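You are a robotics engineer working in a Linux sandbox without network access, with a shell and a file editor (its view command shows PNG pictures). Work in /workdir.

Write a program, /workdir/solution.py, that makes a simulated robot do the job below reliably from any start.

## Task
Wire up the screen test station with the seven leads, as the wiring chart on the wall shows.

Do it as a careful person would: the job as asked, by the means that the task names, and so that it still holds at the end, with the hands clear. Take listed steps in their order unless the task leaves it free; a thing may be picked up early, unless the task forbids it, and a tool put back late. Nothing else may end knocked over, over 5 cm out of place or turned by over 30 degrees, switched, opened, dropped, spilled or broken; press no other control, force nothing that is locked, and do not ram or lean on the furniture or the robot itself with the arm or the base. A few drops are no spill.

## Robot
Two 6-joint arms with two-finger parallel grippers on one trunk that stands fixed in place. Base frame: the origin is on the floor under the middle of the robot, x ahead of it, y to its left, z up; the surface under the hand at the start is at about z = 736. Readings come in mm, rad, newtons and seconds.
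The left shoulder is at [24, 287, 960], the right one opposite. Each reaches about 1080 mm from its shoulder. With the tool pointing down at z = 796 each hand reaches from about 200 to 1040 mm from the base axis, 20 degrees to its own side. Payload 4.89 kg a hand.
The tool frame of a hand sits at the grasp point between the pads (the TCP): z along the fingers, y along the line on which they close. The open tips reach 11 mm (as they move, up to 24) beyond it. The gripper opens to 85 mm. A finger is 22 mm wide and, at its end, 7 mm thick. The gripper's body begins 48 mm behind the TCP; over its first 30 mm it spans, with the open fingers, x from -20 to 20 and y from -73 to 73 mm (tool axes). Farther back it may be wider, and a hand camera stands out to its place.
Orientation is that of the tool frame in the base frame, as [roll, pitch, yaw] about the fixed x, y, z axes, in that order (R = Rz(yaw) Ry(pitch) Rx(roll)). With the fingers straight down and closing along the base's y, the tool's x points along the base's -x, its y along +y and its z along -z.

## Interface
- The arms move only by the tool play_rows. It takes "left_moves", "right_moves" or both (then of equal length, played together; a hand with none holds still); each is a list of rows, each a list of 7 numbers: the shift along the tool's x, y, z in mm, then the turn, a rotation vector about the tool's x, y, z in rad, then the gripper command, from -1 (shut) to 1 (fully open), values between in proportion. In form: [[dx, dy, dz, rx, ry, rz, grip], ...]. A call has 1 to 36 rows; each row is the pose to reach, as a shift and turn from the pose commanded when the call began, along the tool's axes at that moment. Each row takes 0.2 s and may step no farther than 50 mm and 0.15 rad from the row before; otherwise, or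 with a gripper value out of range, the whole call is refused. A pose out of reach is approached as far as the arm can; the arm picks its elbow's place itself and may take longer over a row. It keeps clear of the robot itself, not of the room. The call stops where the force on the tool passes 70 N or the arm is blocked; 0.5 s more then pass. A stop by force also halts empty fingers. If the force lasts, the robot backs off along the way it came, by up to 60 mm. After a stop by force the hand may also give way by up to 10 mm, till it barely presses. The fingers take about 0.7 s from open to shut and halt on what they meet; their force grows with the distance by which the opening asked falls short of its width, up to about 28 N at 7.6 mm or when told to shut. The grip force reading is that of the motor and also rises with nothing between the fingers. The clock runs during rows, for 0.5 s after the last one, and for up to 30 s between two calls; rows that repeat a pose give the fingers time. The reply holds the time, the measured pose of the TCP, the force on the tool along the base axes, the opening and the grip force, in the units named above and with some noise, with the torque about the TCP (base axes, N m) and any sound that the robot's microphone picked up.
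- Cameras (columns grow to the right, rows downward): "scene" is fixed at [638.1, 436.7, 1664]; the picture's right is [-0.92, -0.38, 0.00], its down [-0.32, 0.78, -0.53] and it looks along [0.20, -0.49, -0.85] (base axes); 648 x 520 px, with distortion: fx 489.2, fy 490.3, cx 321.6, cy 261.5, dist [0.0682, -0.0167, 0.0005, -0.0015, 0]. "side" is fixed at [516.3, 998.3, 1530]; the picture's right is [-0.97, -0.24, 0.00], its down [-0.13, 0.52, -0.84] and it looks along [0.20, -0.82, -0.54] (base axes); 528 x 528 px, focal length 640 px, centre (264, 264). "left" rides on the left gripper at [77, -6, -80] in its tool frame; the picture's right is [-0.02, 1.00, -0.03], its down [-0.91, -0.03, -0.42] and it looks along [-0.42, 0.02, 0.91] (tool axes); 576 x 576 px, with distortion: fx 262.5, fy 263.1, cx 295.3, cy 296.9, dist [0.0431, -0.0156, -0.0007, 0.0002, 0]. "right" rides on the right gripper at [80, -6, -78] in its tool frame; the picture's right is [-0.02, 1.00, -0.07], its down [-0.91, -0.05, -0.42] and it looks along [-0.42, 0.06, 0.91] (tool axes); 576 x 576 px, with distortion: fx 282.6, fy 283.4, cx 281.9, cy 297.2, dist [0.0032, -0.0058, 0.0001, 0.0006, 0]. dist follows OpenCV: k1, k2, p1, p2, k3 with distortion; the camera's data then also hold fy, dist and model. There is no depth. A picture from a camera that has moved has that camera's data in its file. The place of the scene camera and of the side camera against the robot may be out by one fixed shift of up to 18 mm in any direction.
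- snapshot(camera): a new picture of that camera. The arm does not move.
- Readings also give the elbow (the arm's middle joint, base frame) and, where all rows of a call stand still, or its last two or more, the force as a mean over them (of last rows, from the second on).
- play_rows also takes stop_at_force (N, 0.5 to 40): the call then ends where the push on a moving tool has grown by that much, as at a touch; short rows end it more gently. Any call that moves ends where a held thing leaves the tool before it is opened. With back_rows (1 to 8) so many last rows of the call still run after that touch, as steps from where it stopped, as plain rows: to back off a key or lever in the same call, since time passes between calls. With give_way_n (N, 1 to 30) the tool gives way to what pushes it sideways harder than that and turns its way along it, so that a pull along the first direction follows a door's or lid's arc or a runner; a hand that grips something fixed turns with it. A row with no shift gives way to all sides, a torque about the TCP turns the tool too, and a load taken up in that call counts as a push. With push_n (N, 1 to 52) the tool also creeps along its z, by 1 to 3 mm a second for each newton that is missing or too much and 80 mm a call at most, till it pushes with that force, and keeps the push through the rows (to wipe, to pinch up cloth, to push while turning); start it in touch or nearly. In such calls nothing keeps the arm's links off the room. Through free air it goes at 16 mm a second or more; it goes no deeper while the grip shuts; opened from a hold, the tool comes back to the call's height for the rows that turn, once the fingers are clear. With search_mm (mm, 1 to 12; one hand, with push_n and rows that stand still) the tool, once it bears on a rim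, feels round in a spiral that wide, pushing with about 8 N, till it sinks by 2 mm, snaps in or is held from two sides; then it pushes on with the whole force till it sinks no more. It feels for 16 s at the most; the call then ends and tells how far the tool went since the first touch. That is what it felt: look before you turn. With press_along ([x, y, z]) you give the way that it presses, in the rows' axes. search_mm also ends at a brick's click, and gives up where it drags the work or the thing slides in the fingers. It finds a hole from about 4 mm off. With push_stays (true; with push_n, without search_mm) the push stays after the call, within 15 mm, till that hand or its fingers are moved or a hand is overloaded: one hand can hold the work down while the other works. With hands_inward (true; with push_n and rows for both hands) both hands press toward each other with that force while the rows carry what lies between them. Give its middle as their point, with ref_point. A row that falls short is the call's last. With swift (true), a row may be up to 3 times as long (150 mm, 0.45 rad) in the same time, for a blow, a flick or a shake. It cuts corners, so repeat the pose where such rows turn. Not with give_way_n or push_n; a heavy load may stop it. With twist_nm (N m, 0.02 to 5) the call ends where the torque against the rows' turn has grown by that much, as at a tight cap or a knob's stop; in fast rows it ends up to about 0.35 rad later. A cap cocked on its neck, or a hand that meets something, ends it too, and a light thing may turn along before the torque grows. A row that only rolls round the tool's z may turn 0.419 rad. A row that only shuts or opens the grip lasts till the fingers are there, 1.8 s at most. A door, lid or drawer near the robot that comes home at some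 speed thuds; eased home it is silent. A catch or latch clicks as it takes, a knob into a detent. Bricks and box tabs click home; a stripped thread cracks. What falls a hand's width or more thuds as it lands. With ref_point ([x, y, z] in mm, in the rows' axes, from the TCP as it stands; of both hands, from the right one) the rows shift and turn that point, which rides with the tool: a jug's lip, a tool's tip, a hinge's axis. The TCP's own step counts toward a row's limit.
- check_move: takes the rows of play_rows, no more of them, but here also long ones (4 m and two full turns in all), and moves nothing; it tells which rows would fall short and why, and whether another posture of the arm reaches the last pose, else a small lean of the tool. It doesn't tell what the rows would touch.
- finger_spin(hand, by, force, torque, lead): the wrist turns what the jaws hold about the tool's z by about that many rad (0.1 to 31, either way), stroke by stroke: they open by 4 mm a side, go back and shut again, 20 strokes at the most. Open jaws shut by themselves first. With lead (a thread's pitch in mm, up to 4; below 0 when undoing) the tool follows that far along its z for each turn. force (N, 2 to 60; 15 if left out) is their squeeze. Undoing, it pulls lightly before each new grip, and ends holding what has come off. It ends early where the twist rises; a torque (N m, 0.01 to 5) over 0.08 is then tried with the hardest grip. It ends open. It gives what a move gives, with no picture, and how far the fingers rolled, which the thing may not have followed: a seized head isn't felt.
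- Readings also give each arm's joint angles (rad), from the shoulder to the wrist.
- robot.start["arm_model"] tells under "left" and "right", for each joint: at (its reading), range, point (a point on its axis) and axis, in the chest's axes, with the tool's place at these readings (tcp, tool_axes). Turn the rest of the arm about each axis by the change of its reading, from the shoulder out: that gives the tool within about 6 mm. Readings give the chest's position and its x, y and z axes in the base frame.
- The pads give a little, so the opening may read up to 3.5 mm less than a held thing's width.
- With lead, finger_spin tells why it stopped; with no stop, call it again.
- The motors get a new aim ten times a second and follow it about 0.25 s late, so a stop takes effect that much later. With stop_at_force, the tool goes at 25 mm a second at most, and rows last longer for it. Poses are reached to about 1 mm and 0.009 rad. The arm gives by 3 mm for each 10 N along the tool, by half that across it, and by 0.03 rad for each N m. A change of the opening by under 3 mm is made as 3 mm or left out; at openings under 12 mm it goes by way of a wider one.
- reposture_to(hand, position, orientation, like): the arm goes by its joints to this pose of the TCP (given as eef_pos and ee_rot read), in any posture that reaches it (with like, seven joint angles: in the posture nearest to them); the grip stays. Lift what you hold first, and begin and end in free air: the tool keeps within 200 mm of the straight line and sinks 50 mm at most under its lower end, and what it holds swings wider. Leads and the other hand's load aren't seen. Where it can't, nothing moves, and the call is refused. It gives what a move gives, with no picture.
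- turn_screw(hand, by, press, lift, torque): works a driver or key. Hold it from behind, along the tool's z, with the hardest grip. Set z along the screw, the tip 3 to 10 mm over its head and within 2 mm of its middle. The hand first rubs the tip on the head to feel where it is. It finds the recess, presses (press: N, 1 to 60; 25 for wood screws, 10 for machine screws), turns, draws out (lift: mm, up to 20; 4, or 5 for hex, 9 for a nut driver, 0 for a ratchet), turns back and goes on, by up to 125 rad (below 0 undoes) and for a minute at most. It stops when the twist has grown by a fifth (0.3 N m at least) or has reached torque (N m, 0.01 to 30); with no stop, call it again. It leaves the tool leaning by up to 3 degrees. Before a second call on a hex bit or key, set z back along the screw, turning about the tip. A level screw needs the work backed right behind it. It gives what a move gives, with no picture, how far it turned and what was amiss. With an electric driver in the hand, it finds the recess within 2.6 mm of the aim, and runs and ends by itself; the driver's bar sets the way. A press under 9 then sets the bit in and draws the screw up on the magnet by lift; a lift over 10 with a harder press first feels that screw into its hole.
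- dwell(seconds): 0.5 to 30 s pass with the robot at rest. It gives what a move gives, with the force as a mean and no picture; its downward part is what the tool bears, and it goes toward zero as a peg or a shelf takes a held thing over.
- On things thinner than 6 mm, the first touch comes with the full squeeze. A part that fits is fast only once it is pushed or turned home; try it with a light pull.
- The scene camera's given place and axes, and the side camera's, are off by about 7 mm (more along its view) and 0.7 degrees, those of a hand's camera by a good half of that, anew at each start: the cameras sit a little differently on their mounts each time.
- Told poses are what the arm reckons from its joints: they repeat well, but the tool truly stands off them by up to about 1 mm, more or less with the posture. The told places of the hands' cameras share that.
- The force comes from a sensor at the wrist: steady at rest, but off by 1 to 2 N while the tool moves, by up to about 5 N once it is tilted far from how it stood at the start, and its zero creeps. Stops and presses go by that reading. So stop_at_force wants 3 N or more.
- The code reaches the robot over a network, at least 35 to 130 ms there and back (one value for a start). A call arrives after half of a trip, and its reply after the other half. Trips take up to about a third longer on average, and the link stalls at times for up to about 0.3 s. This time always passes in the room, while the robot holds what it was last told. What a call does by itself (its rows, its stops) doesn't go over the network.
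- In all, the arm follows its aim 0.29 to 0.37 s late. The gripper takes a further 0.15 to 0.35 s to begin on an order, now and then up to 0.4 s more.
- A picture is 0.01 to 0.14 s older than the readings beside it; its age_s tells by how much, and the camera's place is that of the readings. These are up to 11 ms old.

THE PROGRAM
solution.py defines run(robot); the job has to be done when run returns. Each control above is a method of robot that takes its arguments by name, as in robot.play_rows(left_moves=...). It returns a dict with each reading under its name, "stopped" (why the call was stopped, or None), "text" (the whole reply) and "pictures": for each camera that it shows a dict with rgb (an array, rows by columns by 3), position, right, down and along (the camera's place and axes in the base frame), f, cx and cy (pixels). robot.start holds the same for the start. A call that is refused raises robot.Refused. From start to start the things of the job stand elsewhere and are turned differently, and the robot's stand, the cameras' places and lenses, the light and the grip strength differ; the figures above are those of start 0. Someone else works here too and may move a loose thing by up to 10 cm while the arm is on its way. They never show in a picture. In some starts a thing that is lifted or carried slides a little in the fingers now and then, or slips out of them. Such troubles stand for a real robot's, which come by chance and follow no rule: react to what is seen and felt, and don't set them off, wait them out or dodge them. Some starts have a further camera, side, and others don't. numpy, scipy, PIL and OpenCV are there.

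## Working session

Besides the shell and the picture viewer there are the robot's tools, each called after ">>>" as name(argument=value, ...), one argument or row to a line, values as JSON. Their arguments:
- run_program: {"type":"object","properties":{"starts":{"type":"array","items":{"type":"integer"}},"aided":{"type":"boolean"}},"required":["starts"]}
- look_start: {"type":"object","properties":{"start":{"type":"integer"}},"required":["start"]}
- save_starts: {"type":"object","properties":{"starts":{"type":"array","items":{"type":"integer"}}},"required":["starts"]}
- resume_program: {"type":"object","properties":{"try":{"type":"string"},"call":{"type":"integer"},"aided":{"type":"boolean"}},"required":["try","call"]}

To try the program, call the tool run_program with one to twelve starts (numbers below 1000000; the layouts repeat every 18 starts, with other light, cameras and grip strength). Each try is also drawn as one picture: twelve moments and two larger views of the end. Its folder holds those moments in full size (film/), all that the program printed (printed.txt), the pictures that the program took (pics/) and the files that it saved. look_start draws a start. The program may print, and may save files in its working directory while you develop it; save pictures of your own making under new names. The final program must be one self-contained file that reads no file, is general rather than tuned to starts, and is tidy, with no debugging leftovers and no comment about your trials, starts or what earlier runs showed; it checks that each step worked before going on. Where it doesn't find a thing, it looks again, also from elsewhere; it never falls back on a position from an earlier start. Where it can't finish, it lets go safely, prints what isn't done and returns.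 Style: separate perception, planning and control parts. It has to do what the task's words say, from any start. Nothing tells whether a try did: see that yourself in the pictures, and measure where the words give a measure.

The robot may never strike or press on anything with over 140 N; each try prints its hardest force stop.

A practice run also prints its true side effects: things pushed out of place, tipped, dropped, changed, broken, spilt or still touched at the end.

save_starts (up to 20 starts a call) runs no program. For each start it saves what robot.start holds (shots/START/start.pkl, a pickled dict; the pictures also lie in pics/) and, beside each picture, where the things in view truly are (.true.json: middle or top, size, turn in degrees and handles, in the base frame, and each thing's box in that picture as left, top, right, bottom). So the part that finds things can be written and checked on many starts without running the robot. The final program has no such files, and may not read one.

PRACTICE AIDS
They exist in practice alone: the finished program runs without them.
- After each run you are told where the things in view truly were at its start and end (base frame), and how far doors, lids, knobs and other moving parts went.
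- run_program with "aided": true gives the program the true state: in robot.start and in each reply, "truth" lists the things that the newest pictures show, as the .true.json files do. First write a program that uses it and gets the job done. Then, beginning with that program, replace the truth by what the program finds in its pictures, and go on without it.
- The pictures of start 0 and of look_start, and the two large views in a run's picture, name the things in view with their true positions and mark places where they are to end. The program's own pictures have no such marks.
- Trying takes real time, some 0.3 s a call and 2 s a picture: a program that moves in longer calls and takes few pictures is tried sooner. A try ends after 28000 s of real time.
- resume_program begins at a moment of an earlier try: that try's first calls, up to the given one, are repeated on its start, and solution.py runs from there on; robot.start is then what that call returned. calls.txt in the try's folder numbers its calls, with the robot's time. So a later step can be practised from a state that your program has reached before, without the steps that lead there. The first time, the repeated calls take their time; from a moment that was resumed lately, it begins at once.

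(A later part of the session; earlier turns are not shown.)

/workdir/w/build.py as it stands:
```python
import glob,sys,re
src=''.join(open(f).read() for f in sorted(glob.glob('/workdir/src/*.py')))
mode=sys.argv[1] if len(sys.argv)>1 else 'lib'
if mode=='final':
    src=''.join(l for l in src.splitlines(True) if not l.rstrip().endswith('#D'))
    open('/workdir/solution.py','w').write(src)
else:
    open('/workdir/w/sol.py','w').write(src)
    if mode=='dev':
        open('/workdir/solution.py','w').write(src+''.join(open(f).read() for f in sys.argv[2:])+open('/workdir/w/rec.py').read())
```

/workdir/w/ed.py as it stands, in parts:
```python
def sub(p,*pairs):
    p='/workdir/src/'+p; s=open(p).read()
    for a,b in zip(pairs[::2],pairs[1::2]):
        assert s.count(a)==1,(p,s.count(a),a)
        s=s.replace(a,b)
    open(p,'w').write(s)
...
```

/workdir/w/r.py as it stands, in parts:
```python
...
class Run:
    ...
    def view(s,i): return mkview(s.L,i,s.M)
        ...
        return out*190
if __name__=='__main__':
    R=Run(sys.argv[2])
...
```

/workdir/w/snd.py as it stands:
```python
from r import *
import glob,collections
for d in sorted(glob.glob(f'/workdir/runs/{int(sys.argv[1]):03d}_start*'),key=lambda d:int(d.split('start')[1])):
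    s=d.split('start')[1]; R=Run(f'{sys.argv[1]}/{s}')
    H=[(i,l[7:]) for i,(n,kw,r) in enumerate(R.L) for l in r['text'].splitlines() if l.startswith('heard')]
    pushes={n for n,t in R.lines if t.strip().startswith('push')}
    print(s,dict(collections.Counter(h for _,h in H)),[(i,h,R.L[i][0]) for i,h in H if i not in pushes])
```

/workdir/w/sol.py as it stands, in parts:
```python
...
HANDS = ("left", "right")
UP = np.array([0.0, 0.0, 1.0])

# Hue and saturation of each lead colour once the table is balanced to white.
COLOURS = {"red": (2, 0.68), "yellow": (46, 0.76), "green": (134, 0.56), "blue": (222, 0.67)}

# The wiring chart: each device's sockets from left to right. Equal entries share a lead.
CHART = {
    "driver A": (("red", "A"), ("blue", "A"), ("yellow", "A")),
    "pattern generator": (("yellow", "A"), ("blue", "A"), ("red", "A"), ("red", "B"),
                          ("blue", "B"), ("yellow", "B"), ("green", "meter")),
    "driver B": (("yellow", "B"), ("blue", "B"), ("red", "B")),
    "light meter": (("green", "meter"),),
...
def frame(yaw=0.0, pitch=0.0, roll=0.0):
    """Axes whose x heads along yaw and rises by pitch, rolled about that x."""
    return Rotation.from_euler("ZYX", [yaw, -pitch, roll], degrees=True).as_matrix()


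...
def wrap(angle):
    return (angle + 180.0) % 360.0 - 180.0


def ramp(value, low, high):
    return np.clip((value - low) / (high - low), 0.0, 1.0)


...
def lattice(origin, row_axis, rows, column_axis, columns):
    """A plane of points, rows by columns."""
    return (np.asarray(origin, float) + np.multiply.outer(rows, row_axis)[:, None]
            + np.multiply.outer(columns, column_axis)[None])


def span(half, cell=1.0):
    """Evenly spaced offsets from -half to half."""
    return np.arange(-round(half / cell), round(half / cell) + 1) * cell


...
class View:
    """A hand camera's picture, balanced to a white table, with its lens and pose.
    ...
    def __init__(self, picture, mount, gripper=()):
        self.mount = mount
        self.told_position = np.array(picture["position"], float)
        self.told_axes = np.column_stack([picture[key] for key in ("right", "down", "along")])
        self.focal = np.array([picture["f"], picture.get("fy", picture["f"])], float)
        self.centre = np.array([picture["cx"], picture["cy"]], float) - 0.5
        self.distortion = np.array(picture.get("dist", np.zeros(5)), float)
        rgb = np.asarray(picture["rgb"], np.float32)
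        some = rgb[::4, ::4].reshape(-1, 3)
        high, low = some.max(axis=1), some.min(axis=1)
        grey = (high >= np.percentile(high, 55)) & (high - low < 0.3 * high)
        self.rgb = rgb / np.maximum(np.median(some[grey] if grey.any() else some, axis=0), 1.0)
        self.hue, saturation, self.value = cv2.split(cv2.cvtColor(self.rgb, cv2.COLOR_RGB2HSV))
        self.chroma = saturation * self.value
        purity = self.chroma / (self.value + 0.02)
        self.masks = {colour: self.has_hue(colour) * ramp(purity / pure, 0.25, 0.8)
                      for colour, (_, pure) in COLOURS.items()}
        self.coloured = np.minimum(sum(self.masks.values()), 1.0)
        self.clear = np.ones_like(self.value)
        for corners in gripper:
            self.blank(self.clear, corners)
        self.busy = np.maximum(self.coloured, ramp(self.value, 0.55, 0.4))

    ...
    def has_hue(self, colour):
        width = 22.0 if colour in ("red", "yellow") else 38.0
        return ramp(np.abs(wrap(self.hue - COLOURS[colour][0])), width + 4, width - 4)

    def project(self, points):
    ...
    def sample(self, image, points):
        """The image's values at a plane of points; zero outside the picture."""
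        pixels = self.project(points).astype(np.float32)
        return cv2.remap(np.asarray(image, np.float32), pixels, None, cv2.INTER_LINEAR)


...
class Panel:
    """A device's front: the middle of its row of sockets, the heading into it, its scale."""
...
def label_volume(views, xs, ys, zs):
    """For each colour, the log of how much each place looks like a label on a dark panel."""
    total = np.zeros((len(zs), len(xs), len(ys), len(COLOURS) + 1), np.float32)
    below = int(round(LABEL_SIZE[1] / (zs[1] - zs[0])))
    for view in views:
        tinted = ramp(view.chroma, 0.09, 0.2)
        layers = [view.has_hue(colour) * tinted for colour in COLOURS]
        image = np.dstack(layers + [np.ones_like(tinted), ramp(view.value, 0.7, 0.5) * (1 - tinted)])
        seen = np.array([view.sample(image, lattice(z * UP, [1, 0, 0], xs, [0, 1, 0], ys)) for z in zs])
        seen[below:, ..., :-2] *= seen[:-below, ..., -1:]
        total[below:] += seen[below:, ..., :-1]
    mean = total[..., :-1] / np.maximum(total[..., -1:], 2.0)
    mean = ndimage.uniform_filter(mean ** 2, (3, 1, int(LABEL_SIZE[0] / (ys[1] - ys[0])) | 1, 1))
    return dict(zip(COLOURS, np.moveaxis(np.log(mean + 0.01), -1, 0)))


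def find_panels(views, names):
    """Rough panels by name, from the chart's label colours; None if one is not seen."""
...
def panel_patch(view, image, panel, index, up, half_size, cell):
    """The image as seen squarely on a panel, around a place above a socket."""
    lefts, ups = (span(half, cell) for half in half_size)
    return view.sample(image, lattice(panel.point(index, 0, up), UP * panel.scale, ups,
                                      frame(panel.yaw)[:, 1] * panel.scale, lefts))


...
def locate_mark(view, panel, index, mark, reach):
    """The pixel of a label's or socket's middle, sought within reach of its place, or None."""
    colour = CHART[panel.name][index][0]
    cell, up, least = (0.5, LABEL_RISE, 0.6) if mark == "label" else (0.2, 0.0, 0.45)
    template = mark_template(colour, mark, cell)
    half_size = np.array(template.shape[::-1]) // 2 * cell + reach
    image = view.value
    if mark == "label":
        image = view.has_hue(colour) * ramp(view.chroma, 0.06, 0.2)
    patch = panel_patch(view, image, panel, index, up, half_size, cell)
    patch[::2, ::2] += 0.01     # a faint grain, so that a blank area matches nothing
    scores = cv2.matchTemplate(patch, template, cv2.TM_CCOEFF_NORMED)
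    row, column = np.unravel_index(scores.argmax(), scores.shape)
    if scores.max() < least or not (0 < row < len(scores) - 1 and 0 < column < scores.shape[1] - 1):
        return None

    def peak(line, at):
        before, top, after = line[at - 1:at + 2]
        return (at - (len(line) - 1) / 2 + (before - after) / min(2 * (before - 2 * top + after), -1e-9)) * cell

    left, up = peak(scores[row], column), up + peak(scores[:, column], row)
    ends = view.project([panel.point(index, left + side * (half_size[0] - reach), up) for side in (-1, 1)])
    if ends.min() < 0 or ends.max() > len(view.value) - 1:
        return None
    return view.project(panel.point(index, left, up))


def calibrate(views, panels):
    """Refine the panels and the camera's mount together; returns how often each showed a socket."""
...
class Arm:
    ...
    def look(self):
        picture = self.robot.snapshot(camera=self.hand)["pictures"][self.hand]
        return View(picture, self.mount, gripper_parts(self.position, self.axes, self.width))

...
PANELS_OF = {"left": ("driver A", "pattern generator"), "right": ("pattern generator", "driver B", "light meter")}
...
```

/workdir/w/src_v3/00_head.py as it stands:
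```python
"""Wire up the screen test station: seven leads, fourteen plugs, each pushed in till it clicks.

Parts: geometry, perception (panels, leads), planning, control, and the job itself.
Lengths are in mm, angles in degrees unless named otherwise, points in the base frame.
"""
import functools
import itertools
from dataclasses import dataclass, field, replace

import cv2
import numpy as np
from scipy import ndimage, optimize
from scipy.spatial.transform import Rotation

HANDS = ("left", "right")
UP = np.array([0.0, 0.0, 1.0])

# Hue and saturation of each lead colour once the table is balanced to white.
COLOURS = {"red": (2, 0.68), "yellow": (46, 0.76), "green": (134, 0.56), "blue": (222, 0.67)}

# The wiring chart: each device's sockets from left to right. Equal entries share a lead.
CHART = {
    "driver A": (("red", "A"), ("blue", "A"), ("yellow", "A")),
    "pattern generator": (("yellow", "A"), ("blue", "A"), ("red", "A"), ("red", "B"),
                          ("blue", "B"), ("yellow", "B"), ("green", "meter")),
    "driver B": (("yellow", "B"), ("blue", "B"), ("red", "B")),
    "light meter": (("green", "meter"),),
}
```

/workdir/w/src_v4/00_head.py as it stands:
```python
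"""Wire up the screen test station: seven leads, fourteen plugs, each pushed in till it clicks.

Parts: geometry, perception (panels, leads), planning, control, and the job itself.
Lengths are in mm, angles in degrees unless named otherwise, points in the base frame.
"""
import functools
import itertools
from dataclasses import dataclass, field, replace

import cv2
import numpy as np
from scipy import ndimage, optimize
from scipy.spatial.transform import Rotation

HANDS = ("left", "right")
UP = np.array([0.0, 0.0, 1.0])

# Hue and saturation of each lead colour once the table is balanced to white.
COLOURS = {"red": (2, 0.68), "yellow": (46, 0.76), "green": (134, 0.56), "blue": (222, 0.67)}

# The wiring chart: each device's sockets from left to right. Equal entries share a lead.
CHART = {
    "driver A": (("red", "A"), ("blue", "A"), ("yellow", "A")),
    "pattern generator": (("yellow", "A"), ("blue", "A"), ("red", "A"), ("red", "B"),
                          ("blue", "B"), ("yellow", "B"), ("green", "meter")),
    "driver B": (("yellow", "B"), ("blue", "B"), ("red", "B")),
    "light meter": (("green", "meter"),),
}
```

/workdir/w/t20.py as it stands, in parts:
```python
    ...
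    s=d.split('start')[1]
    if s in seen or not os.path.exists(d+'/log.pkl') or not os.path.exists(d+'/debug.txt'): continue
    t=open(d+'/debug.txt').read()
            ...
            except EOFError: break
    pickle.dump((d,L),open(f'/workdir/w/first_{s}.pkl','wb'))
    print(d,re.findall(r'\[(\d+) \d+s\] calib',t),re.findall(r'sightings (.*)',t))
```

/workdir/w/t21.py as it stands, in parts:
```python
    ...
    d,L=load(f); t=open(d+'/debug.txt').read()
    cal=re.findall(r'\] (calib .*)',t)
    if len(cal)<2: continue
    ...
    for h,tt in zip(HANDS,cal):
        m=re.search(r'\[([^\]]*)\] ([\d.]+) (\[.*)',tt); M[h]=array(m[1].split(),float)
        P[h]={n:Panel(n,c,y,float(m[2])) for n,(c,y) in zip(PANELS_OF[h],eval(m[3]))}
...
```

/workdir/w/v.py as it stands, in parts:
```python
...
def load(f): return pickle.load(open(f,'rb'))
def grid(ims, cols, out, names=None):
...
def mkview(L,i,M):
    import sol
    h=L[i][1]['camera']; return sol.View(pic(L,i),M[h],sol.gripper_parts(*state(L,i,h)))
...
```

```bash
cd /workdir/w && cat > t22.py <<'E'
import glob,re
from v import *
import sol
from sol import *
array=np.array
def first(s):
    d,L=load(f'first_{s}.pkl'); t=open(d+'/debug.txt').read()
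    cal=re.findall(r'\] (calib .*)',t)
    M={};P={}
    for h,tt in zip(HANDS,cal):
        m=re.search(r'\[([^\]]*)\] ([\d.]+) (\[.*)',tt); M[h]=array(m[1].split(),float)
        P[h]={n:Panel(n,c,y,float(m[2])) for n,(c,y) in zip(PANELS_OF[h],eval(m[3]))}
    return L,M,P
if __name__=='__main__':
  ims=[];names=[]
  for s,h in ((9,'left'),(11,'left'),(27,'left'),(13,'right'),(30,'right'),(0,'left')):
    L,M,P=first(s)
    sn=[i for i,(n,kw,r) in enumerate(L) if n=='snapshot' and kw['camera']==h and i>5][:3]
    vs=[mkview(L,i,M) for i in sn]
    for p in list(P[h].values())[:2]:
        w=min(vs,key=lambda w:np.linalg.norm(w.position-p.middle))
        pts=lattice(p.middle+12*UP,UP,span(24,.4)[::-1],frame(p.yaw)[:,1],span(150,.4)[::-1])
        ims.append(w.sample(w.rgb,pts)*255);names.append(s)
        print(s,p.name,[(c[0],int(np.median(wrap(panel_patch(w,wrap(w.hue-COLOURS[c][0]),p,i,18,(15,3.5),.5))))) for i,(c,_) in enumerate(CHART[p.name])])
  grid(ims,2,'o.png',names)
E
python3 t22.py
```

```text
9 driver A [('r', -25), ('b', -14), ('y', -10)]
9 pattern generator [('y', -11), ('b', -13), ('r', -24), ('r', -25), ('b', -14), ('y', -10), ('g', -18)]
11 driver A [('r', -29), ('b', -10), ('y', -11)]
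11 pattern generator [('y', -4), ('b', -5), ('r', -12), ('r', -11), ('b', -5), ('y', -4), ('g', -9)]
27 driver A [('r', -32), ('b', -8), ('y', -11)]
27 pattern generator [('y', 8), ('b', 5), ('r', 14), ('r', 13), ('b', 6), ('y', 8), ('g', 17)]
13 pattern generator [('y', -5), ('b', -6), ('r', -14), ('r', -15), ('b', -5), ('y', -5), ('g', -11)]
13 driver B [('y', -8), ('b', -6), ('r', -23)]
30 pattern generator [('y', -9), ('b', -13), ('r', -23), ('r', -23), ('b', -13), ('y', -9), ('g', -15)]
30 driver B [('y', 9), ('b', 9), ('r', 15)]
0 driver A [('r', -11), ('b', -5), ('y', -2)]
0 pattern generator [('y', -4), ('b', -7), ('r', -12), ('r', -13), ('b', -7), ('y', -4), ('g', -4)]
```

View /workdir/w/o.png

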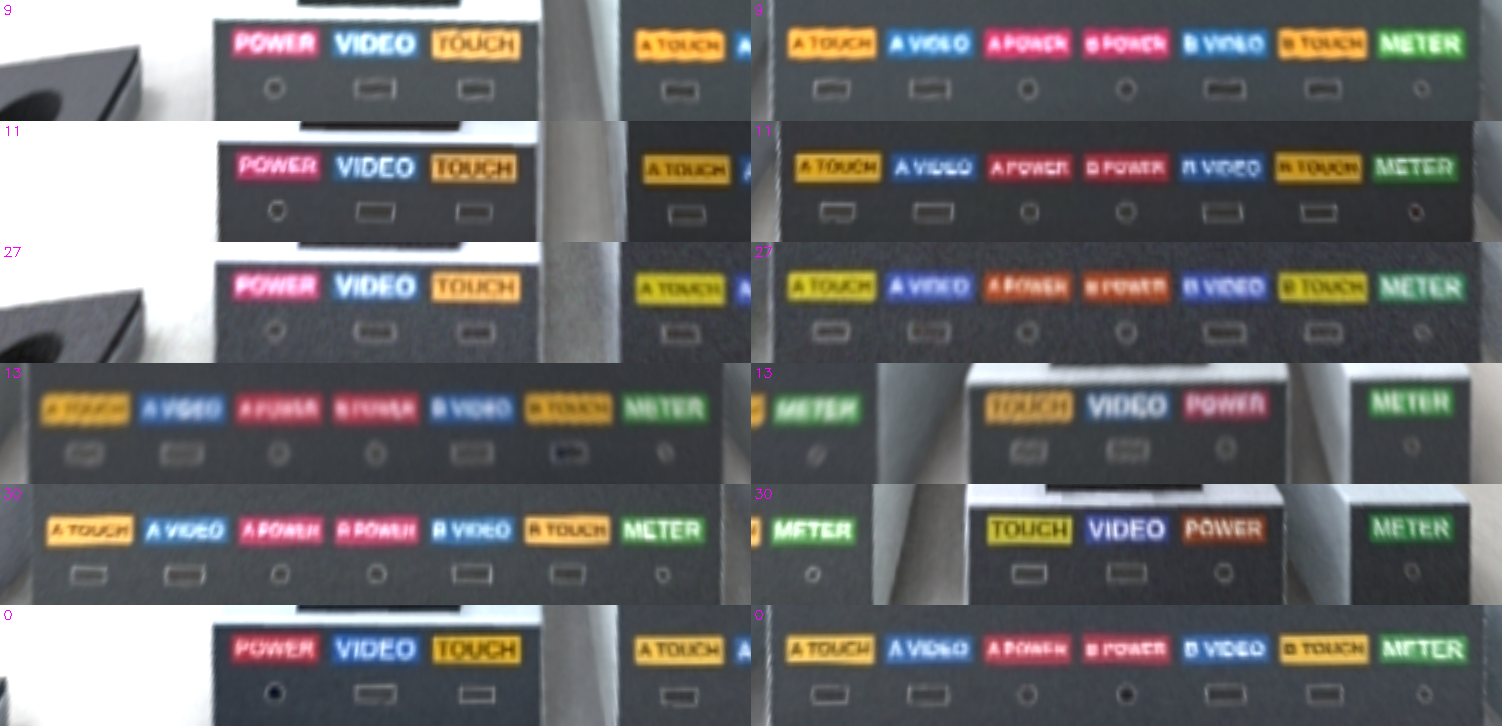

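>>> save_starts(
  starts=[1000,1001,1002,1003,1004,1005,1006,1007,1008,1009,1010,1011,1012,1013,1014,1015,1016,1017,1018,1019],
)

```text
shots/1000: start.pkl, pics/000_scene.true.json, pics/000_right.true.json, pics/000_left.true.json, pics/000_side.true.json
shots/1001: start.pkl, pics/000_scene.true.json, pics/000_right.true.json, pics/000_left.true.json, pics/000_side.true.json
shots/1002: start.pkl, pics/000_scene.true.json, pics/000_right.true.json, pics/000_left.true.json, pics/000_side.true.json
shots/1003: start.pkl, pics/000_scene.true.json, pics/000_right.true.json, pics/000_left.true.json, pics/000_side.true.json
shots/1004: start.pkl, pics/000_scene.true.json, pics/000_right.true.json, pics/000_left.true.json, pics/000_side.true.json
shots/1005: start.pkl, pics/000_scene.true.json, pics/000_right.true.json, pics/000_left.true.json, pics/000_side.true.json
shots/1006: start.pkl, pics/000_scene.true.json, pics/000_right.true.json, pics/000_left.true.json, pics/000_side.true.json
shots/1007: start.pkl, pics/000_scene.true.json, pics/000_right.true.json, pics/000_left.true.json, pics/000_side.true.json
shots/1008: start.pkl, pics/000_scene.true.json, pics/000_right.true.json, pics/000_left.true.json, pics/000_side.true.json
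shots/1009: start.pkl, pics/000_scene.true.json, pics/000_right.true.json, pics/000_left.true.json, pics/000_side.true.json
shots/1010: start.pkl, pics/000_scene.true.json, pics/000_right.true.json, pics/000_left.true.json, pics/000_side.true.json
shots/1011: start.pkl, pics/000_scene.true.json, pics/000_right.true.json, pics/000_left.true.json, pics/000_side.true.json
shots/1012: start.pkl, pics/000_scene.true.json, pics/000_right.true.json, pics/000_left.true.json, pics/000_side.true.json
shots/1013: start.pkl, pics/000_scene.true.json, pics/000_right.true.json, pics/000_left.true.json, pics/000_side.true.json
shots/1014: start.pkl, pics/000_scene.true.json, pics/000_right.true.json, pics/000_left.true.json, pics/000_side.true.json
shots/1015: start.pkl, pics/000_scene.true.json, pics/000_right.true.json, pics/000_left.true.json, pics/000_side.true.json
shots/1016: start.pkl, pics/000_scene.true.json, pics/000_right.true.json, pics/000_left.true.json, pics/000_side.true.json
shots/1017: start.pkl, pics/000_scene.true.json, pics/000_right.true.json, pics/000_left.true.json, pics/000_side.true.json
shots/1018: start.pkl, pics/000_scene.true.json, pics/000_right.true.json, pics/000_left.true.json, pics/000_side.true.json
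shots/1019: start.pkl, pics/000_scene.true.json, pics/000_right.true.json, pics/000_left.true.json, pics/000_side.true.json
```

>>> save_starts(
  starts=[1020,1021,1022,1023,1024,1025,1026,1027,1028,1029,1030,1031,1032,1033,1034,1035,1036,1037,1038,1039],
)

```text
shots/1020: start.pkl, pics/000_scene.true.json, pics/000_right.true.json, pics/000_left.true.json, pics/000_side.true.json
shots/1021: start.pkl, pics/000_scene.true.json, pics/000_right.true.json, pics/000_left.true.json, pics/000_side.true.json
shots/1022: start.pkl, pics/000_scene.true.json, pics/000_right.true.json, pics/000_left.true.json, pics/000_side.true.json
shots/1023: start.pkl, pics/000_scene.true.json, pics/000_right.true.json, pics/000_left.true.json, pics/000_side.true.json
shots/1024: start.pkl, pics/000_scene.true.json, pics/000_right.true.json, pics/000_left.true.json, pics/000_side.true.json
shots/1025: start.pkl, pics/000_scene.true.json, pics/000_right.true.json, pics/000_left.true.json, pics/000_side.true.json
shots/1026: start.pkl, pics/000_scene.true.json, pics/000_right.true.json, pics/000_left.true.json, pics/000_side.true.json
shots/1027: start.pkl, pics/000_scene.true.json, pics/000_right.true.json, pics/000_left.true.json, pics/000_side.true.json
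shots/1028: start.pkl, pics/000_scene.true.json, pics/000_right.true.json, pics/000_left.true.json, pics/000_side.true.json
shots/1029: start.pkl, pics/000_scene.true.json, pics/000_right.true.json, pics/000_left.true.json, pics/000_side.true.json
shots/1030: start.pkl, pics/000_scene.true.json, pics/000_right.true.json, pics/000_left.true.json, pics/000_side.true.json
shots/1031: start.pkl, pics/000_scene.true.json, pics/000_right.true.json, pics/000_left.true.json, pics/000_side.true.json
shots/1032: start.pkl, pics/000_scene.true.json, pics/000_right.true.json, pics/000_left.true.json, pics/000_side.true.json
shots/1033: start.pkl, pics/000_scene.true.json, pics/000_right.true.json, pics/000_left.true.json, pics/000_side.true.json
shots/1034: start.pkl, pics/000_scene.true.json, pics/000_right.true.json, pics/000_left.true.json, pics/000_side.true.json
shots/1035: start.pkl, pics/000_scene.true.json, pics/000_right.true.json, pics/000_left.true.json, pics/000_side.true.json
shots/1036: start.pkl, pics/000_scene.true.json, pics/000_right.true.json, pics/000_left.true.json, pics/000_side.true.json
shots/1037: start.pkl, pics/000_scene.true.json, pics/000_right.true.json, pics/000_left.true.json, pics/000_side.true.json
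shots/1038: start.pkl, pics/000_scene.true.json, pics/000_right.true.json, pics/000_left.true.json, pics/000_side.true.json
shots/1039: start.pkl, pics/000_scene.true.json, pics/000_right.true.json, pics/000_left.true.json, pics/000_side.true.json
```

```bash
cd /workdir/w && python3 -c "
import json
print(json.load(open('../shots/1000/pics/000_left.true.json')))" | cut -c1-900
cat > t23.py <<'E'
import glob
from v import *
from sol import *
rows=[];names=[]
for d in sorted(glob.glob('../shots/*'),key=lambda d:int(d.split('/')[-1])):
    S=load(d+'/start.pkl')
    H=np.zeros((30,360))
    for c in ('left','right'):
        w=View(S['pictures'][c],np.zeros(6))
        pur=w.chroma/(w.value+.02)
        m=(pur>.3)&(w.chroma>.15)
        np.add.at(H,(np.clip(((1-pur[m])/.7*30).astype(int),0,29),((w.hue[m]+60)%360).astype(int)),1)
    H=np.log1p(H)*70
    im=np.dstack([H]*3)
    for c,(h,s) in COLOURS.items():
        wd=22 if c in('red','yellow') else 38
        for k in (-1,1): im[::3,(h+60+k*wd)%360]=(255,0,0)
    im[0]=(0,0,120)
    rows.append(im);names.append(d.split('/')[-1])
grid(rows,4,'o.png',names)
E
python3 t23.py
```

```text
{'time_s': 0.0, 'things': [{'name': 'blue video lead', 'centre': [618.0, 418.0, 758.0], 'corners': [[541.0, 405.0, 752.0], [684.0, 347.0, 755.0], [720.0, 449.0, 755.0], [550.0, 434.0, 757.0]], 'top_z': 767.0, 'box': [364, 65, 465, 242]}, {'name': 'blue plug', 'centre': [737.0, 439.0, 755.0], 'size': [19.0, 10.0, 44.0], 'yaw': -121.0, 'tilt': 90, 'foot_top_z': [750.0, 760.0], 'box': [421, 240, 449, 273]}, {'name': 'blue plug', 'centre': [700.0, 333.0, 755.0], 'size': [19.0, 10.0, 44.0], 'yaw': -130.0, 'tilt': 90, 'foot_top_z': [750.0, 760.0], 'box': [338, 218, 366, 251]}, {'name': 'red power lead', 'centre': [548.0, 239.0, 753.0], 'corners':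 [[471.0, 226.0, 752.0], [484.0, 191.0, 752.0], [651.0, 274.0, 755.0], [651.0, 274.0, 755.0]], 'top_z': 756.0, 'box': [195, -9, 304, 196]}, {'name': 'red plug', 'centre': [649.0, 229.0, 755.0], 'size': [11.0, 11.0, 45.0], 'yaw': -103.0, 'tilt': 89, 'fo
```

View /workdir/w/o.png

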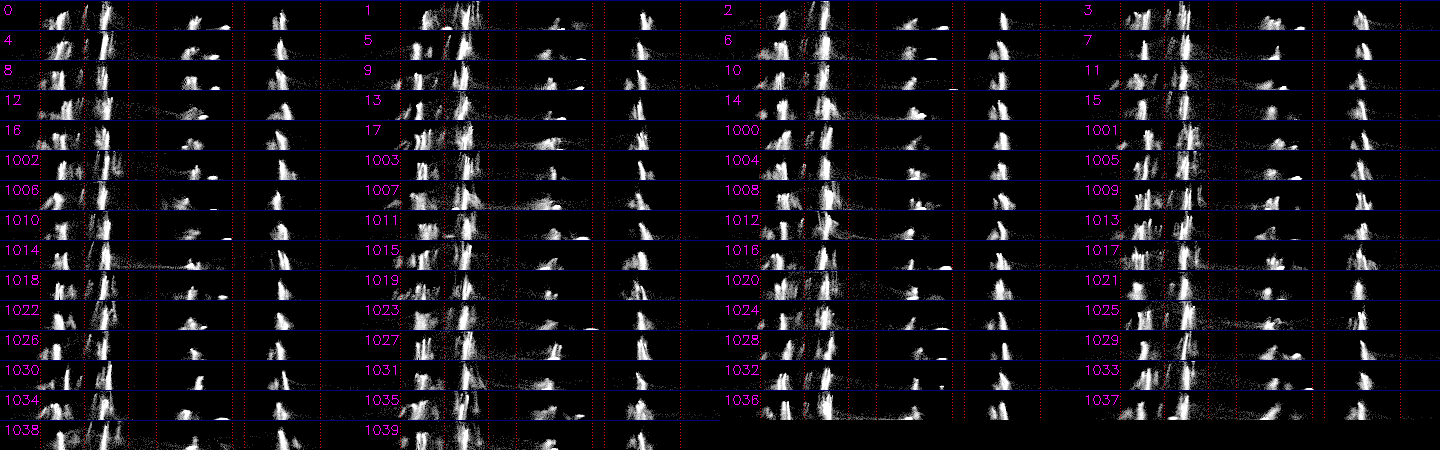

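```bash
cd /workdir/w && cat ed.py && python3 - <<'E'
from ed import *
sub('00_head','''# Hue and saturation of each lead colour once the table is balanced to white.
COLOURS = {"red": (2, 0.68), "yellow": (46, 0.76), "green": (134, 0.56), "blue": (222, 0.67)}
''','''# With the table balanced to white: each colour's range of hues, its saturation on a lead,
# and its least chroma on a label.
COLOURS = {"red": (-44, 24), "yellow": (24, 68), "green": (96, 172), "blue": (184, 260)}
LEAD_SATURATION = {"red": 0.68, "yellow": 0.76, "green": 0.56, "blue": 0.67}
LABEL_CHROMA = {"red": 0.18, "yellow": 0.25, "green": 0.11, "blue": 0.2}
''')
sub('10_geometry','''                      for colour, (_, pure) in COLOURS.items()}''','''                      for colour, pure in LEAD_SATURATION.items()}''',
'''        width = 22.0 if colour in ("red", "yellow") else 38.0
        return ramp(np.abs(wrap(self.hue - COLOURS[colour][0])), width + 4, width - 4)
''','''        low, high = COLOURS[colour]
        return ramp(np.abs(wrap(self.hue - (low + high) / 2)) - (high - low) / 2, 4, -4)

    def label_mask(self, colour):
        return self.has_hue(colour) * ramp(self.chroma / LABEL_CHROMA[colour], 0.4, 1.0)
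''')
sub('20_panels','''        tinted = ramp(view.chroma, 0.09, 0.2)
        layers = [view.has_hue(colour) * tinted for colour in COLOURS]
        image = np.dstack(layers + [np.ones_like(tinted), ramp(view.value, 0.7, 0.5) * (1 - tinted)])
''','''        dark = ramp(view.value, 0.7, 0.5) * ramp(view.chroma, 0.2, 0.09)
        image = np.dstack([*map(view.label_mask, COLOURS), np.ones_like(dark), dark])
''','''    image = view.value
    if mark == "label":
        image = view.has_hue(colour) * ramp(view.chroma, 0.06, 0.2)
''','''    image = view.label_mask(colour) if mark == "label" else view.value
''')
E
python3 build.py
cat > t24.py <<'E'
from t22 import *
import builtins
logs=[]
sol.print=lambda *a: logs.append(a)
k=float(sys.argv[1])
for f in sorted(glob.glob('first_*.pkl'),key=lambda f:int(f[6:-4])):
    s=int(f[6:-4]); L,M,P=first(s); out=[]
    for h in HANDS:
        sn=[i for i,(n,kw,r) in enumerate(L) if n=='snapshot' and kw['camera']==h and 5<i<=59][:13]
        M0={h:np.zeros(6)}; vs=[mkview(L,i,M0) for i in sn]
        for w in vs: w.chroma*=k
        logs.clear(); p=find_panels(vs[:3],PANELS_OF[h]); sc=[a[1] for a in logs]
        if p and h in P:
            g=calibrate(vs,p)
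            out.append('%s %s d%.2f'%(sc,g,max(np.linalg.norm(p[n].middle-P[h][n].middle) for n in p)))
        else: out.append('%s %s'%(sc,p and [q.middle for q in p.values()]))
    print(s,*out,flush=True)
E
python3 t24.py 1 > a.txt & python3 t24.py 0.7 > b.txt; wait; cat a.txt b.txt
```

```text
def sub(p,*pairs):
    p='/workdir/src/'+p; s=open(p).read()
    for a,b in zip(pairs[::2],pairs[1::2]):
        assert s.count(a)==1,(p,s.count(a),a)
        s=s.replace(a,b)
    open(p,'w').write(s)
def cut(p,a,b,new):
    p='/workdir/src/'+p; s=open(p).read(); i=s.index(a); j=s.index(b,i) if b else len(s)
    open(p,'w').write(s[:i]+new+s[j:])
0 [0.74, 0.93] [27, 50] d0.05 [0.82, 0.88, 0.66] [46, 31, 4] d0.06
1 [0.5, 0.98] [32, 49] d0.06 [0.9, 0.99, 0.63] [45, 30, 4] d0.05
2 [0.89, 0.82] [27, 52] d0.07 [0.58, 0.92, 0.75] [40, 33, 5] d0.05
3 [0.97, 0.98] [28, 57] d0.06 [0.76, 0.95, 0.77] [45, 33, 5] d0.07
4 [0.72, 0.73] [26, 48] d0.03 [0.7, 0.85, 0.75] [39, 29, 5] d0.07
5 [0.74, 0.83] [30, 54] d0.05 [0.61, 0.93, 0.55] [40, 31, 5] d0.06
6 [0.8, 0.91] [27, 52] d0.06 [0.61, 0.87, 0.92] [44, 32, 6] d0.08
7 [0.86, 0.98] [27, 50] d0.06 [0.85, 0.97, 0.49] [45, 33, 6] d0.07
8 [0.85, 0.83] [29, 58] d0.06 [0.65, 0.8, 0.15] [38, 32, 6] d0.06
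9 [0.38, 0.4] [27, 55] d0.05 [0.53, 0.51, 0.25] [42, 32, 5] d0.06
10 [0.75, 0.73] [27, 49] d0.06 [0.55, 0.77, 0.26] [38, 31, 5] d0.07
11 [0.77, 0.22] [24, 51] d0.04 [0.76, 0.29, 0.28] [37, 31, 5] d0.07
12 [0.74, 0.79] [26, 58] d0.05 [0.54, 0.78, 0.49] [42, 32, 7] d0.07
13 [0.46, 0.48] [29, 46] d0.05 [0.75, 0.39, 0.14] [42, 28, 4] d0.06
14 [0.55, 0.93] [27, 49] d0.07 [0.8, 0.76, 0.22] [44, 31, 5] d0.07
15 [0.77, 0.92] [29, 54] d0.05 [0.47, 0.81, 0.46] [38, 33, 5] d0.06
16 [0.61, 0.34] [28, 55] d0.04 [0.83, 0.69, 0.34] [44, 31, 5] d0.07
17 [0.71, 0.62] [27, 55] d0.05 [0.74, 0.74, 0.13] [45, 32, 6] d0.06
21 [0.79, 0.87] [28, 52] d0.04 [0.67, 0.96, 0.0] None
22 [0.43, 0.74] [30, 49] d0.05 [0.56, 0.8, 0.15] [43, 31, 4] d0.08
23 [0.66, 0.7] [29, 55] d0.06 [0.56, 0.75, 0.65] [46, 32, 4] d0.05
24 [0.75, 0.86] [28, 51] d0.05 [0.91, 0.9, 0.27] [42, 31, 4] d0.07
25 [0.75, 0.94] [30, 53] d0.05 [0.83, 0.88, 0.6] [43, 32, 5] d0.05
26 [0.91, 0.86] [26, 57] d0.06 [0.8, 0.93, 0.57] [42, 32, 5] d0.05
27 [0.74, 0.21] [27, 52] d0.05 [0.79, 0.41, 0.22] [41, 32, 4] d0.07
28 [0.78, 0.91] [28, 53] d0.06 [0.45, 0.78, 0.7] [41, 34, 5] d0.07
29 [0.77, 0.87] [27, 51] d0.07 [0.58, 0.77, 0.28] [44, 33, 6] d0.06
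30 [0.58, 0.78] [28, 51] d0.06 [0.39, 0.73, 0.74] [39, 31, 4] d0.06
0 [0.59, 0.83] [27, 50] d0.05 [0.61, 0.77, 0.22] [46, 31, 4] d0.06
1 [0.47, 0.96] [32, 49] d0.06 [0.86, 0.96, 0.3] [45, 30, 4] d0.05
2 [0.79, 0.84] [27, 52] d0.07 [0.55, 0.96, 0.42] [40, 33, 5] d0.05
3 [0.93, 0.94] [28, 57] d0.06 [0.74, 0.78, 0.23] [45, 33, 5] d0.07
4 [0.66, 0.72] [26, 48] d0.03 [0.62, 0.66, 0.3] [39, 29, 5] d0.07
5 [0.69, 0.76] [30, 54] d0.05 [0.56, 0.86, 0.12] [40, 31, 5] d0.06
6 [0.61, 0.9] [27, 52] d0.06 [0.5, 0.87, 0.68] [44, 32, 6] d0.08
7 [0.67, 0.82] [27, 50] d0.06 [0.74, 0.84, 0.09] [45, 33, 6] d0.07
8 [0.61, 0.72] [29, 58] d0.06 [0.47, 0.7, 0.0] None
9 [0.36, 0.37] [27, 55] d0.05 [0.48, 0.34, 0.0] None
10 [0.67, 0.58] [27, 49] d0.06 [0.52, 0.45, 0.0] None
11 [0.51, 0.22] [24, 51] d0.04 [0.59, 0.27, 0.0] None
12 [0.5, 0.71] [26, 58] d0.05 [0.42, 0.68, 0.12] [42, 32, 7] d0.07
13 [0.39, 0.4] [29, 46] d0.05 [0.54, 0.14, 0.0] None
14 [0.52, 0.83] [27, 49] d0.07 [0.65, 0.52, 0.0] None
15 [0.6, 0.81] [29, 54] d0.05 [0.41, 0.78, 0.1] [38, 33, 5] d0.06
16 [0.43, 0.29] [28, 55] d0.04 [0.58, 0.56, 0.0] None
17 [0.53, 0.48] [27, 55] d0.05 [0.57, 0.44, 0.0] None
21 [0.58, 0.79] [28, 52] d0.04 [0.51, 0.63, 0.0] None
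22 [0.26, 0.69] [30, 49] d0.05 [0.3, 0.63, 0.0] None
23 [0.51, 0.67] [29, 55] d0.06 [0.43, 0.7, 0.22] [46, 32, 4] d0.05
24 [0.63, 0.66] [28, 51] d0.05 [0.82, 0.6, 0.0] None
25 [0.66, 0.67] [30, 53] d0.05 [0.74, 0.56, 0.16] [43, 32, 5] d0.05
26 [0.8, 0.86] [26, 57] d0.06 [0.72, 0.89, 0.12] [42, 32, 5] d0.05
27 [0.58, 0.19] [27, 52] d0.05 [0.59, 0.36, 0.0] None
28 [0.63, 0.87] [28, 53] d0.06 [0.41, 0.78, 0.31] [41, 34, 5] d0.07
29 [0.56, 0.65] [27, 51] d0.07 [0.47, 0.57, 0.0] None
30 [0.44, 0.58] [28, 51] d0.06 [0.31, 0.42, 0.26] [39, 31, 4] d0.06Traceback (most recent call last):
  File "<stdin>", line 2, in <module>
  File "/workdir/w/ed.py", line 2, in sub
    p='/workdir/src/'+p; s=open(p).read()
                           ~~~~^^^
FileNotFoundError: [Errno 2] No such file or directory: '/workdir/src/00_head'
```

```bash
cd /workdir/w && python3 snd.py 17; for d in ../runs/017_*; do echo $d $(grep -h '\] !\|searched\|deferred' $d/debug.txt | sed 's/^\[[^]]*\] //' | awk '{print $1 $2}' | sort | uniq -c | awk '{printf "%s:%s ",$2,$1}'); grep '\] gaps' $d/debug.txt | tail -1; done
```

```text
16 {'snap': 14} []
17 {'snap': 14} []
../runs/017_start16 !STEP:2 !carry:2 !doubts:4 !no:2 !pressed:2 !steps:1 !stuck:2 !too:1 deferred:3 searchedyellow:1
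[1006 1540s] gaps rd-1.5 bd-0.8 yd0.0 yp-0.4 bp-1.0 rp-0.1 rp0.1 bp-0.5 yp-0.1 gp-0.5 yd-0.8 bd-1.3 rd-0.8 gl-1.5
../runs/017_start17 !STEP:5 !doubts:8 !no:5 !pressed:5 !steps:1 !stuck:5 deferred:6 searchedblue:1
[1176 1810s] gaps rd-1.6 bd-0.9 yd-0.8 yp-1.4 bp-0.7 rp-0.4 rp-0.1 bp-0.3 yp-0.4 gp-0.3 yd-0.8 bd-0.6 rd-0.9 gl-0.9
../runs/017_start21
../runs/017_start22 !STEP:7 !carry:5 !caught:2 !doubts:15 !missed:2 !no:6 !parting:1 !pressed:7 !steps:1 !stuck:7 deferred:5
[1607 2502s] gaps rd-0.4 bd-0.6 yd-0.4 yp-0.3 bp-0.2 rp1.1 rp-0.1 bp-0.3 yp-0.2 gp-0.6 yd-0.6 bd-0.5 rd-1.2 gl-0.9
../runs/017_start23 !STEP:1 !carry:1 !caught:2 !doubts:2 !missed:6 !no:1 !parting:1 !pressed:1 !steps:1 !stuck:1 deferred:3 searchedblue:1
[1096 1689s] gaps rd-0.6 bd-0.8 yd-0.2 yp-0.3 bp-0.8 rp-0.2 rp-0.4 bp-0.6 yp-0.2 gp-1.0 yd-0.2 bd-0.5 rd-0.6 gl-0.7
../runs/017_start24 !STEP:4 !caught:2 !doubts:4 !missed:3 !no:4 !pressed:4 !steps:1 !stuck:4 deferred:3 searchedblue:1 searchedred:1 searchedyellow:1
[1051 1626s] gaps rd-1.5 bd-1.2 yd-0.8 yp-0.5 bp-0.8 rp0.7 rp0.2 bp-0.6 yp-0.3 gp0.3 yd0.0 bd0.1 rd-0.1 gl-0.5
../runs/017_start25 !STEP:1 !no:1 !pressed:1 !rough:1 !slid:1 !steps:1 !stuck:1 deferred:1
[885 1365s] gaps rd-1.7 bd-0.9 yd-0.6 yp-0.9 bp-0.7 rp0.3 rp0.2 bp-0.0 yp0.1 gp0.1 yd-0.3 bd-0.7 rd-0.8 gl-0.8
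../runs/017_start26 !STEP:5 !carry:1 !caught:6 !doubts:19 !missed:11 !no:3 !parting:4 !pressed:5 !rough:2 !steps:1 !stuck:5 deferred:1 searchedyellow:1
[1532 2355s] gaps rd-0.4 bd0.2 yd1.6 yp0.1 bp-1.2 rp-0.5 rp1.7 bp-0.6 yp-0.5 gp-1.8 yd-0.4 bd-0.5 rd-1.1 gl-0.7
../runs/017_start27 !STEP:2 !doubts:4 !no:2 !pressed:2 !steps:1 !stuck:2
[863 1270s] gaps rd-1.9 bd-1.2 yd-0.8 yp-0.7 bp-1.0 rp-1.3 rp-1.1 bp-0.8 yp-0.8 gp-1.2 yd-1.2 bd-0.8 rd-1.0 gl-1.2
../runs/017_start28 !STEP:3 !carry:2 !doubts:7 !missed:1 !no:3 !pressed:3 !steps:1 !stuck:3 deferred:5 searchedblue:1
[1111 1753s] gaps rd-1.7 bd-1.0 yd-0.4 yp-0.6 bp0.1 rp0.4 rp2.0 bp0.2 yp0.6 gp0.1 yd0.9 bd-0.4 rd-0.6 gl-0.2
../runs/017_start29 !STEP:2 !doubts:4 !no:2 !pressed:2 !steps:1 !stuck:2 searchedblue:1
[842 1319s] gaps rd-1.7 bd-1.1 yd-0.5 yp-0.6 bp0.2 rp1.5 rp0.4 bp0.3 yp0.6 gp0.7 yd-0.4 bd-0.5 rd-1.0 gl0.1
../runs/017_start30 !STEP:3 !carry:4 !caught:2 !doubts:6 !missed:1 !no:3 !pressed:3 !rough:1 !steps:1 !stuck:3 deferred:4 searchedblue:1 searchedred:1 searchedyellow:1
[1156 1879s] gaps rd-1.3 bd-0.2 yd0.5 yp-0.1 bp-0.6 rp0.1 rp-0.1 bp0.1 yp0.0 gp-0.7 yd-0.7 bd-0.8 rd-1.4 gl-1.1Traceback (most recent call last):
  File "/workdir/w/snd.py", line 4, in <module>
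    s=d.split('start')[1]; R=Run(f'{sys.argv[1]}/{s}')
                             ~~~^^^^^^^^^^^^^^^^^^^^^^
  File "/workdir/w/r.py", line 18, in __init__
    s.st=Station(P)
         ~~~~~~~^^^
  File "/workdir/w/sol.py", line 623, in __init__
    self.left_end, self.right_end = self.lane(self.sockets[0]), self.lane(self.sockets[-1])
                                    ~~~~~~~~~^^^^^^^^^^^^^^^^^
  File "/workdir/w/sol.py", line 643, in lane
    return self.local(self.seat(socket).centre)[1]
                      ~~~~~~~~~^^^^^^^^
  File "/workdir/w/sol.py", line 636, in seat
    panel = self.panels[hand or self.hands(socket)[0]][socket.device]
                                ~~~~~~~~~~^^^^^^^^
  File "/workdir/w/sol.py", line 632, in hands
    return [hand for hand in HANDS if socket.device in self.panels[hand]]
                                                       ~~~~~~~~~~~^^^^^^
KeyError: 'right'
```

```bash
cd /workdir/w && python3 - <<'E'
from ed import *
sub('00_head.py','''# Hue and saturation of each lead colour once the table is balanced to white.
COLOURS = {"red": (2, 0.68), "yellow": (46, 0.76), "green": (134, 0.56), "blue": (222, 0.67)}
''','''# With the table balanced to white: each colour's range of hues, its saturation on a lead,
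# and its chroma on a label in the shade.
COLOURS = {"red": (-44, 24), "yellow": (24, 68), "green": (96, 172), "blue": (184, 260)}
LEAD_SATURATION = {"red": 0.68, "yellow": 0.76, "green": 0.56, "blue": 0.67}
LABEL_CHROMA = {"red": 0.18, "yellow": 0.25, "green": 0.1, "blue": 0.2}
''')
sub('10_geometry.py','''                      for colour, (_, pure) in COLOURS.items()}''','''                      for colour, pure in LEAD_SATURATION.items()}''',
'''        width = 22.0 if colour in ("red", "yellow") else 38.0
        return ramp(np.abs(wrap(self.hue - COLOURS[colour][0])), width + 4, width - 4)
''','''        low, high = COLOURS[colour]
        return ramp(np.abs(wrap(self.hue - (low + high) / 2)) - (high - low) / 2, 4, -4)

    def label_mask(self, colour):
        return self.has_hue(colour) * ramp(self.chroma / LABEL_CHROMA[colour], 0.4, 1.0)
''')
sub('20_panels.py','''        tinted = ramp(view.chroma, 0.09, 0.2)
        layers = [view.has_hue(colour) * tinted for colour in COLOURS]
        image = np.dstack(layers + [np.ones_like(tinted), ramp(view.value, 0.7, 0.5) * (1 - tinted)])
''','''        dark = ramp(view.value, 0.7, 0.5) * ramp(view.chroma, 0.2, 0.09)
        image = np.dstack([*map(view.label_mask, COLOURS), np.ones_like(dark), dark])
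''','''    image = view.value
    if mark == "label":
        image = view.has_hue(colour) * ramp(view.chroma, 0.06, 0.2)
''','''    image = view.label_mask(colour) if mark == "label" else view.value
''')
E
python3 build.py
python3 t24.py 1 > a.txt & python3 t24.py 0.7 > b.txt; wait; paste -d'|' a.txt <(cut -d' ' -f2- b.txt)
```

```text
0 [0.78, 0.93] [27, 50] d0.05 [0.88, 0.88, 0.91] [46, 31, 4] d0.06|[0.73, 0.84] [27, 50] d0.05 [0.83, 0.8, 0.9] [46, 31, 4] d0.06
1 [0.5, 0.98] [32, 49] d0.06 [0.91, 0.99, 0.71] [45, 30, 4] d0.05|[0.51, 0.96] [32, 49] d0.06 [0.91, 0.96, 0.71] [45, 30, 4] d0.05
2 [0.91, 0.91] [27, 52] d0.07 [0.59, 0.91, 0.89] [40, 33, 5] d0.05|[0.91, 0.85] [27, 52] d0.07 [0.58, 0.88, 0.89] [40, 33, 5] d0.05
3 [0.98, 0.98] [28, 57] d0.06 [0.76, 0.95, 0.96] [45, 33, 5] d0.07|[0.97, 0.96] [28, 57] d0.06 [0.77, 0.81, 0.95] [45, 33, 5] d0.07
4 [0.73, 0.74] [26, 48] d0.03 [0.72, 0.84, 0.99] [39, 29, 5] d0.07|[0.72, 0.73] [26, 48] d0.03 [0.73, 0.71, 0.94] [39, 29, 5] d0.07
5 [0.75, 0.84] [30, 54] d0.05 [0.61, 0.93, 1.0] [40, 31, 5] d0.06|[0.73, 0.78] [30, 54] d0.05 [0.59, 0.88, 0.91] [40, 31, 5] d0.06
6 [0.87, 0.91] [27, 52] d0.06 [0.77, 0.91, 1.01] [44, 32, 6] d0.08|[0.82, 0.91] [27, 52] d0.06 [0.73, 0.86, 0.99] [44, 32, 6] d0.08
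7 [0.9, 0.98] [27, 50] d0.06 [0.86, 0.97, 1.01] [45, 33, 6] d0.07|[0.85, 0.86] [27, 50] d0.06 [0.84, 0.85, 0.95] [45, 33, 6] d0.07
8 [0.92, 0.91] [29, 58] d0.06 [0.71, 0.91, 0.88] [38, 32, 6] d0.06|[0.8, 0.79] [29, 58] d0.06 [0.65, 0.8, 0.6] [38, 32, 6] d0.06
9 [0.75, 0.96] [27, 55] d0.05 [0.83, 0.86, 0.96] [42, 32, 5] d0.06|[0.74, 0.88] [27, 55] d0.05 [0.82, 0.56, 0.7] [42, 32, 5] d0.06
10 [0.84, 0.74] [27, 49] d0.06 [0.6, 0.78, 0.9] [38, 32, 5] d0.24|[0.82, 0.58] [27, 49] d0.06 [0.6, 0.5, 0.73] [38, 31, 5] d0.07
11 [0.88, 0.82] [24, 51] d0.04 [0.81, 0.77, 0.9] [37, 31, 5] d0.07|[0.77, 0.79] [24, 51] d0.04 [0.78, 0.67, 0.76] [37, 31, 5] d0.07
12 [0.84, 0.87] [26, 58] d0.05 [0.57, 0.89, 0.9] [42, 32, 7] d0.07|[0.75, 0.78] [26, 58] d0.05 [0.54, 0.78, 0.8] [42, 32, 7] d0.07
13 [0.47, 0.73] [29, 46] d0.05 [0.86, 0.57, 0.25] [42, 28, 4] d0.06|[0.45, 0.6] [29, 46] d0.05 [0.81, 0.25, 0.23] [42, 28, 4] d0.06
14 [0.66, 0.84] [27, 49] d0.07 [0.86, 0.77, 0.41] [44, 31, 5] d0.07|[0.66, 0.85] [27, 49] d0.07 [0.83, 0.57, 0.36] [44, 31, 5] d0.07
15 [0.82, 0.91] [29, 54] d0.05 [0.49, 0.81, 0.89] [38, 33, 5] d0.05|[0.76, 0.92] [29, 54] d0.05 [0.48, 0.79, 0.81] [38, 33, 5] d0.06
16 [0.72, 0.75] [28, 55] d0.04 [0.92, 0.89, 1.0] [44, 31, 5] d0.07|[0.63, 0.64] [28, 55] d0.04 [0.83, 0.74, 0.83] [44, 31, 5] d0.07
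17 [0.78, 0.91] [27, 55] d0.04 [0.86, 0.83, 0.94] [45, 32, 6] d0.06|[0.72, 0.69] [27, 55] d0.04 [0.8, 0.53, 0.62] [45, 32, 6] d0.06
21 [0.9, 0.83] [28, 52] d0.04 [0.76, 0.96, 0.79] [array([884.,  48., 766.]), array([ 904., -192.,  766.]), array([ 912., -308.,  766.])]|[0.82, 0.81] [28, 52] d0.04 [0.72, 0.7, 0.3] [array([884.,  48., 769.]), array([ 900., -192.,  769.]), array([ 908., -304.,  769.])]
22 [0.53, 0.74] [30, 49] d0.05 [0.72, 0.8, 0.9] [43, 31, 4] d0.08|[0.4, 0.7] [30, 49] d0.05 [0.53, 0.67, 0.57] [43, 31, 4] d0.08
23 [0.7, 0.86] [29, 55] d0.06 [0.59, 0.8, 0.96] [46, 32, 4] d0.05|[0.65, 0.84] [29, 55] d0.06 [0.55, 0.76, 0.88] [46, 32, 4] d0.05
24 [0.78, 0.86] [28, 51] d0.05 [0.92, 0.9, 0.98] [42, 31, 4] d0.07|[0.75, 0.69] [28, 51] d0.05 [0.91, 0.63, 0.78] [42, 31, 4] d0.07
25 [0.76, 0.96] [30, 53] d0.05 [0.84, 0.89, 1.01] [43, 32, 5] d0.05|[0.73, 0.74] [30, 53] d0.05 [0.85, 0.62, 0.97] [43, 32, 5] d0.05
26 [0.95, 0.91] [26, 57] d0.06 [0.81, 0.93, 0.93] [42, 32, 5] d0.05|[0.93, 0.86] [26, 57] d0.06 [0.78, 0.83, 0.89] [42, 32, 5] d0.05
27 [0.8, 0.9] [27, 52] d0.05 [0.87, 0.81, 0.91] [41, 32, 4] d0.07|[0.75, 0.85] [27, 52] d0.05 [0.81, 0.54, 0.66] [41, 32, 4] d0.07
28 [0.84, 0.91] [28, 53] d0.06 [0.46, 0.76, 0.7] [41, 34, 5] d0.07|[0.83, 0.88] [28, 53] d0.06 [0.46, 0.78, 0.81] [41, 34, 5] d0.07
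29 [0.85, 0.88] [27, 51] d0.07 [0.6, 0.77, 0.95] [44, 33, 6] d0.06|[0.78, 0.69] [27, 51] d0.07 [0.56, 0.6, 0.7] [44, 33, 6] d0.06
30 [0.67, 0.78] [28, 51] d0.06 [0.68, 0.76, 0.95] [39, 31, 4] d0.06|[0.63, 0.61] [28, 51] d0.06 [0.63, 0.54, 1.0] [39, 31, 4] d0.06
```

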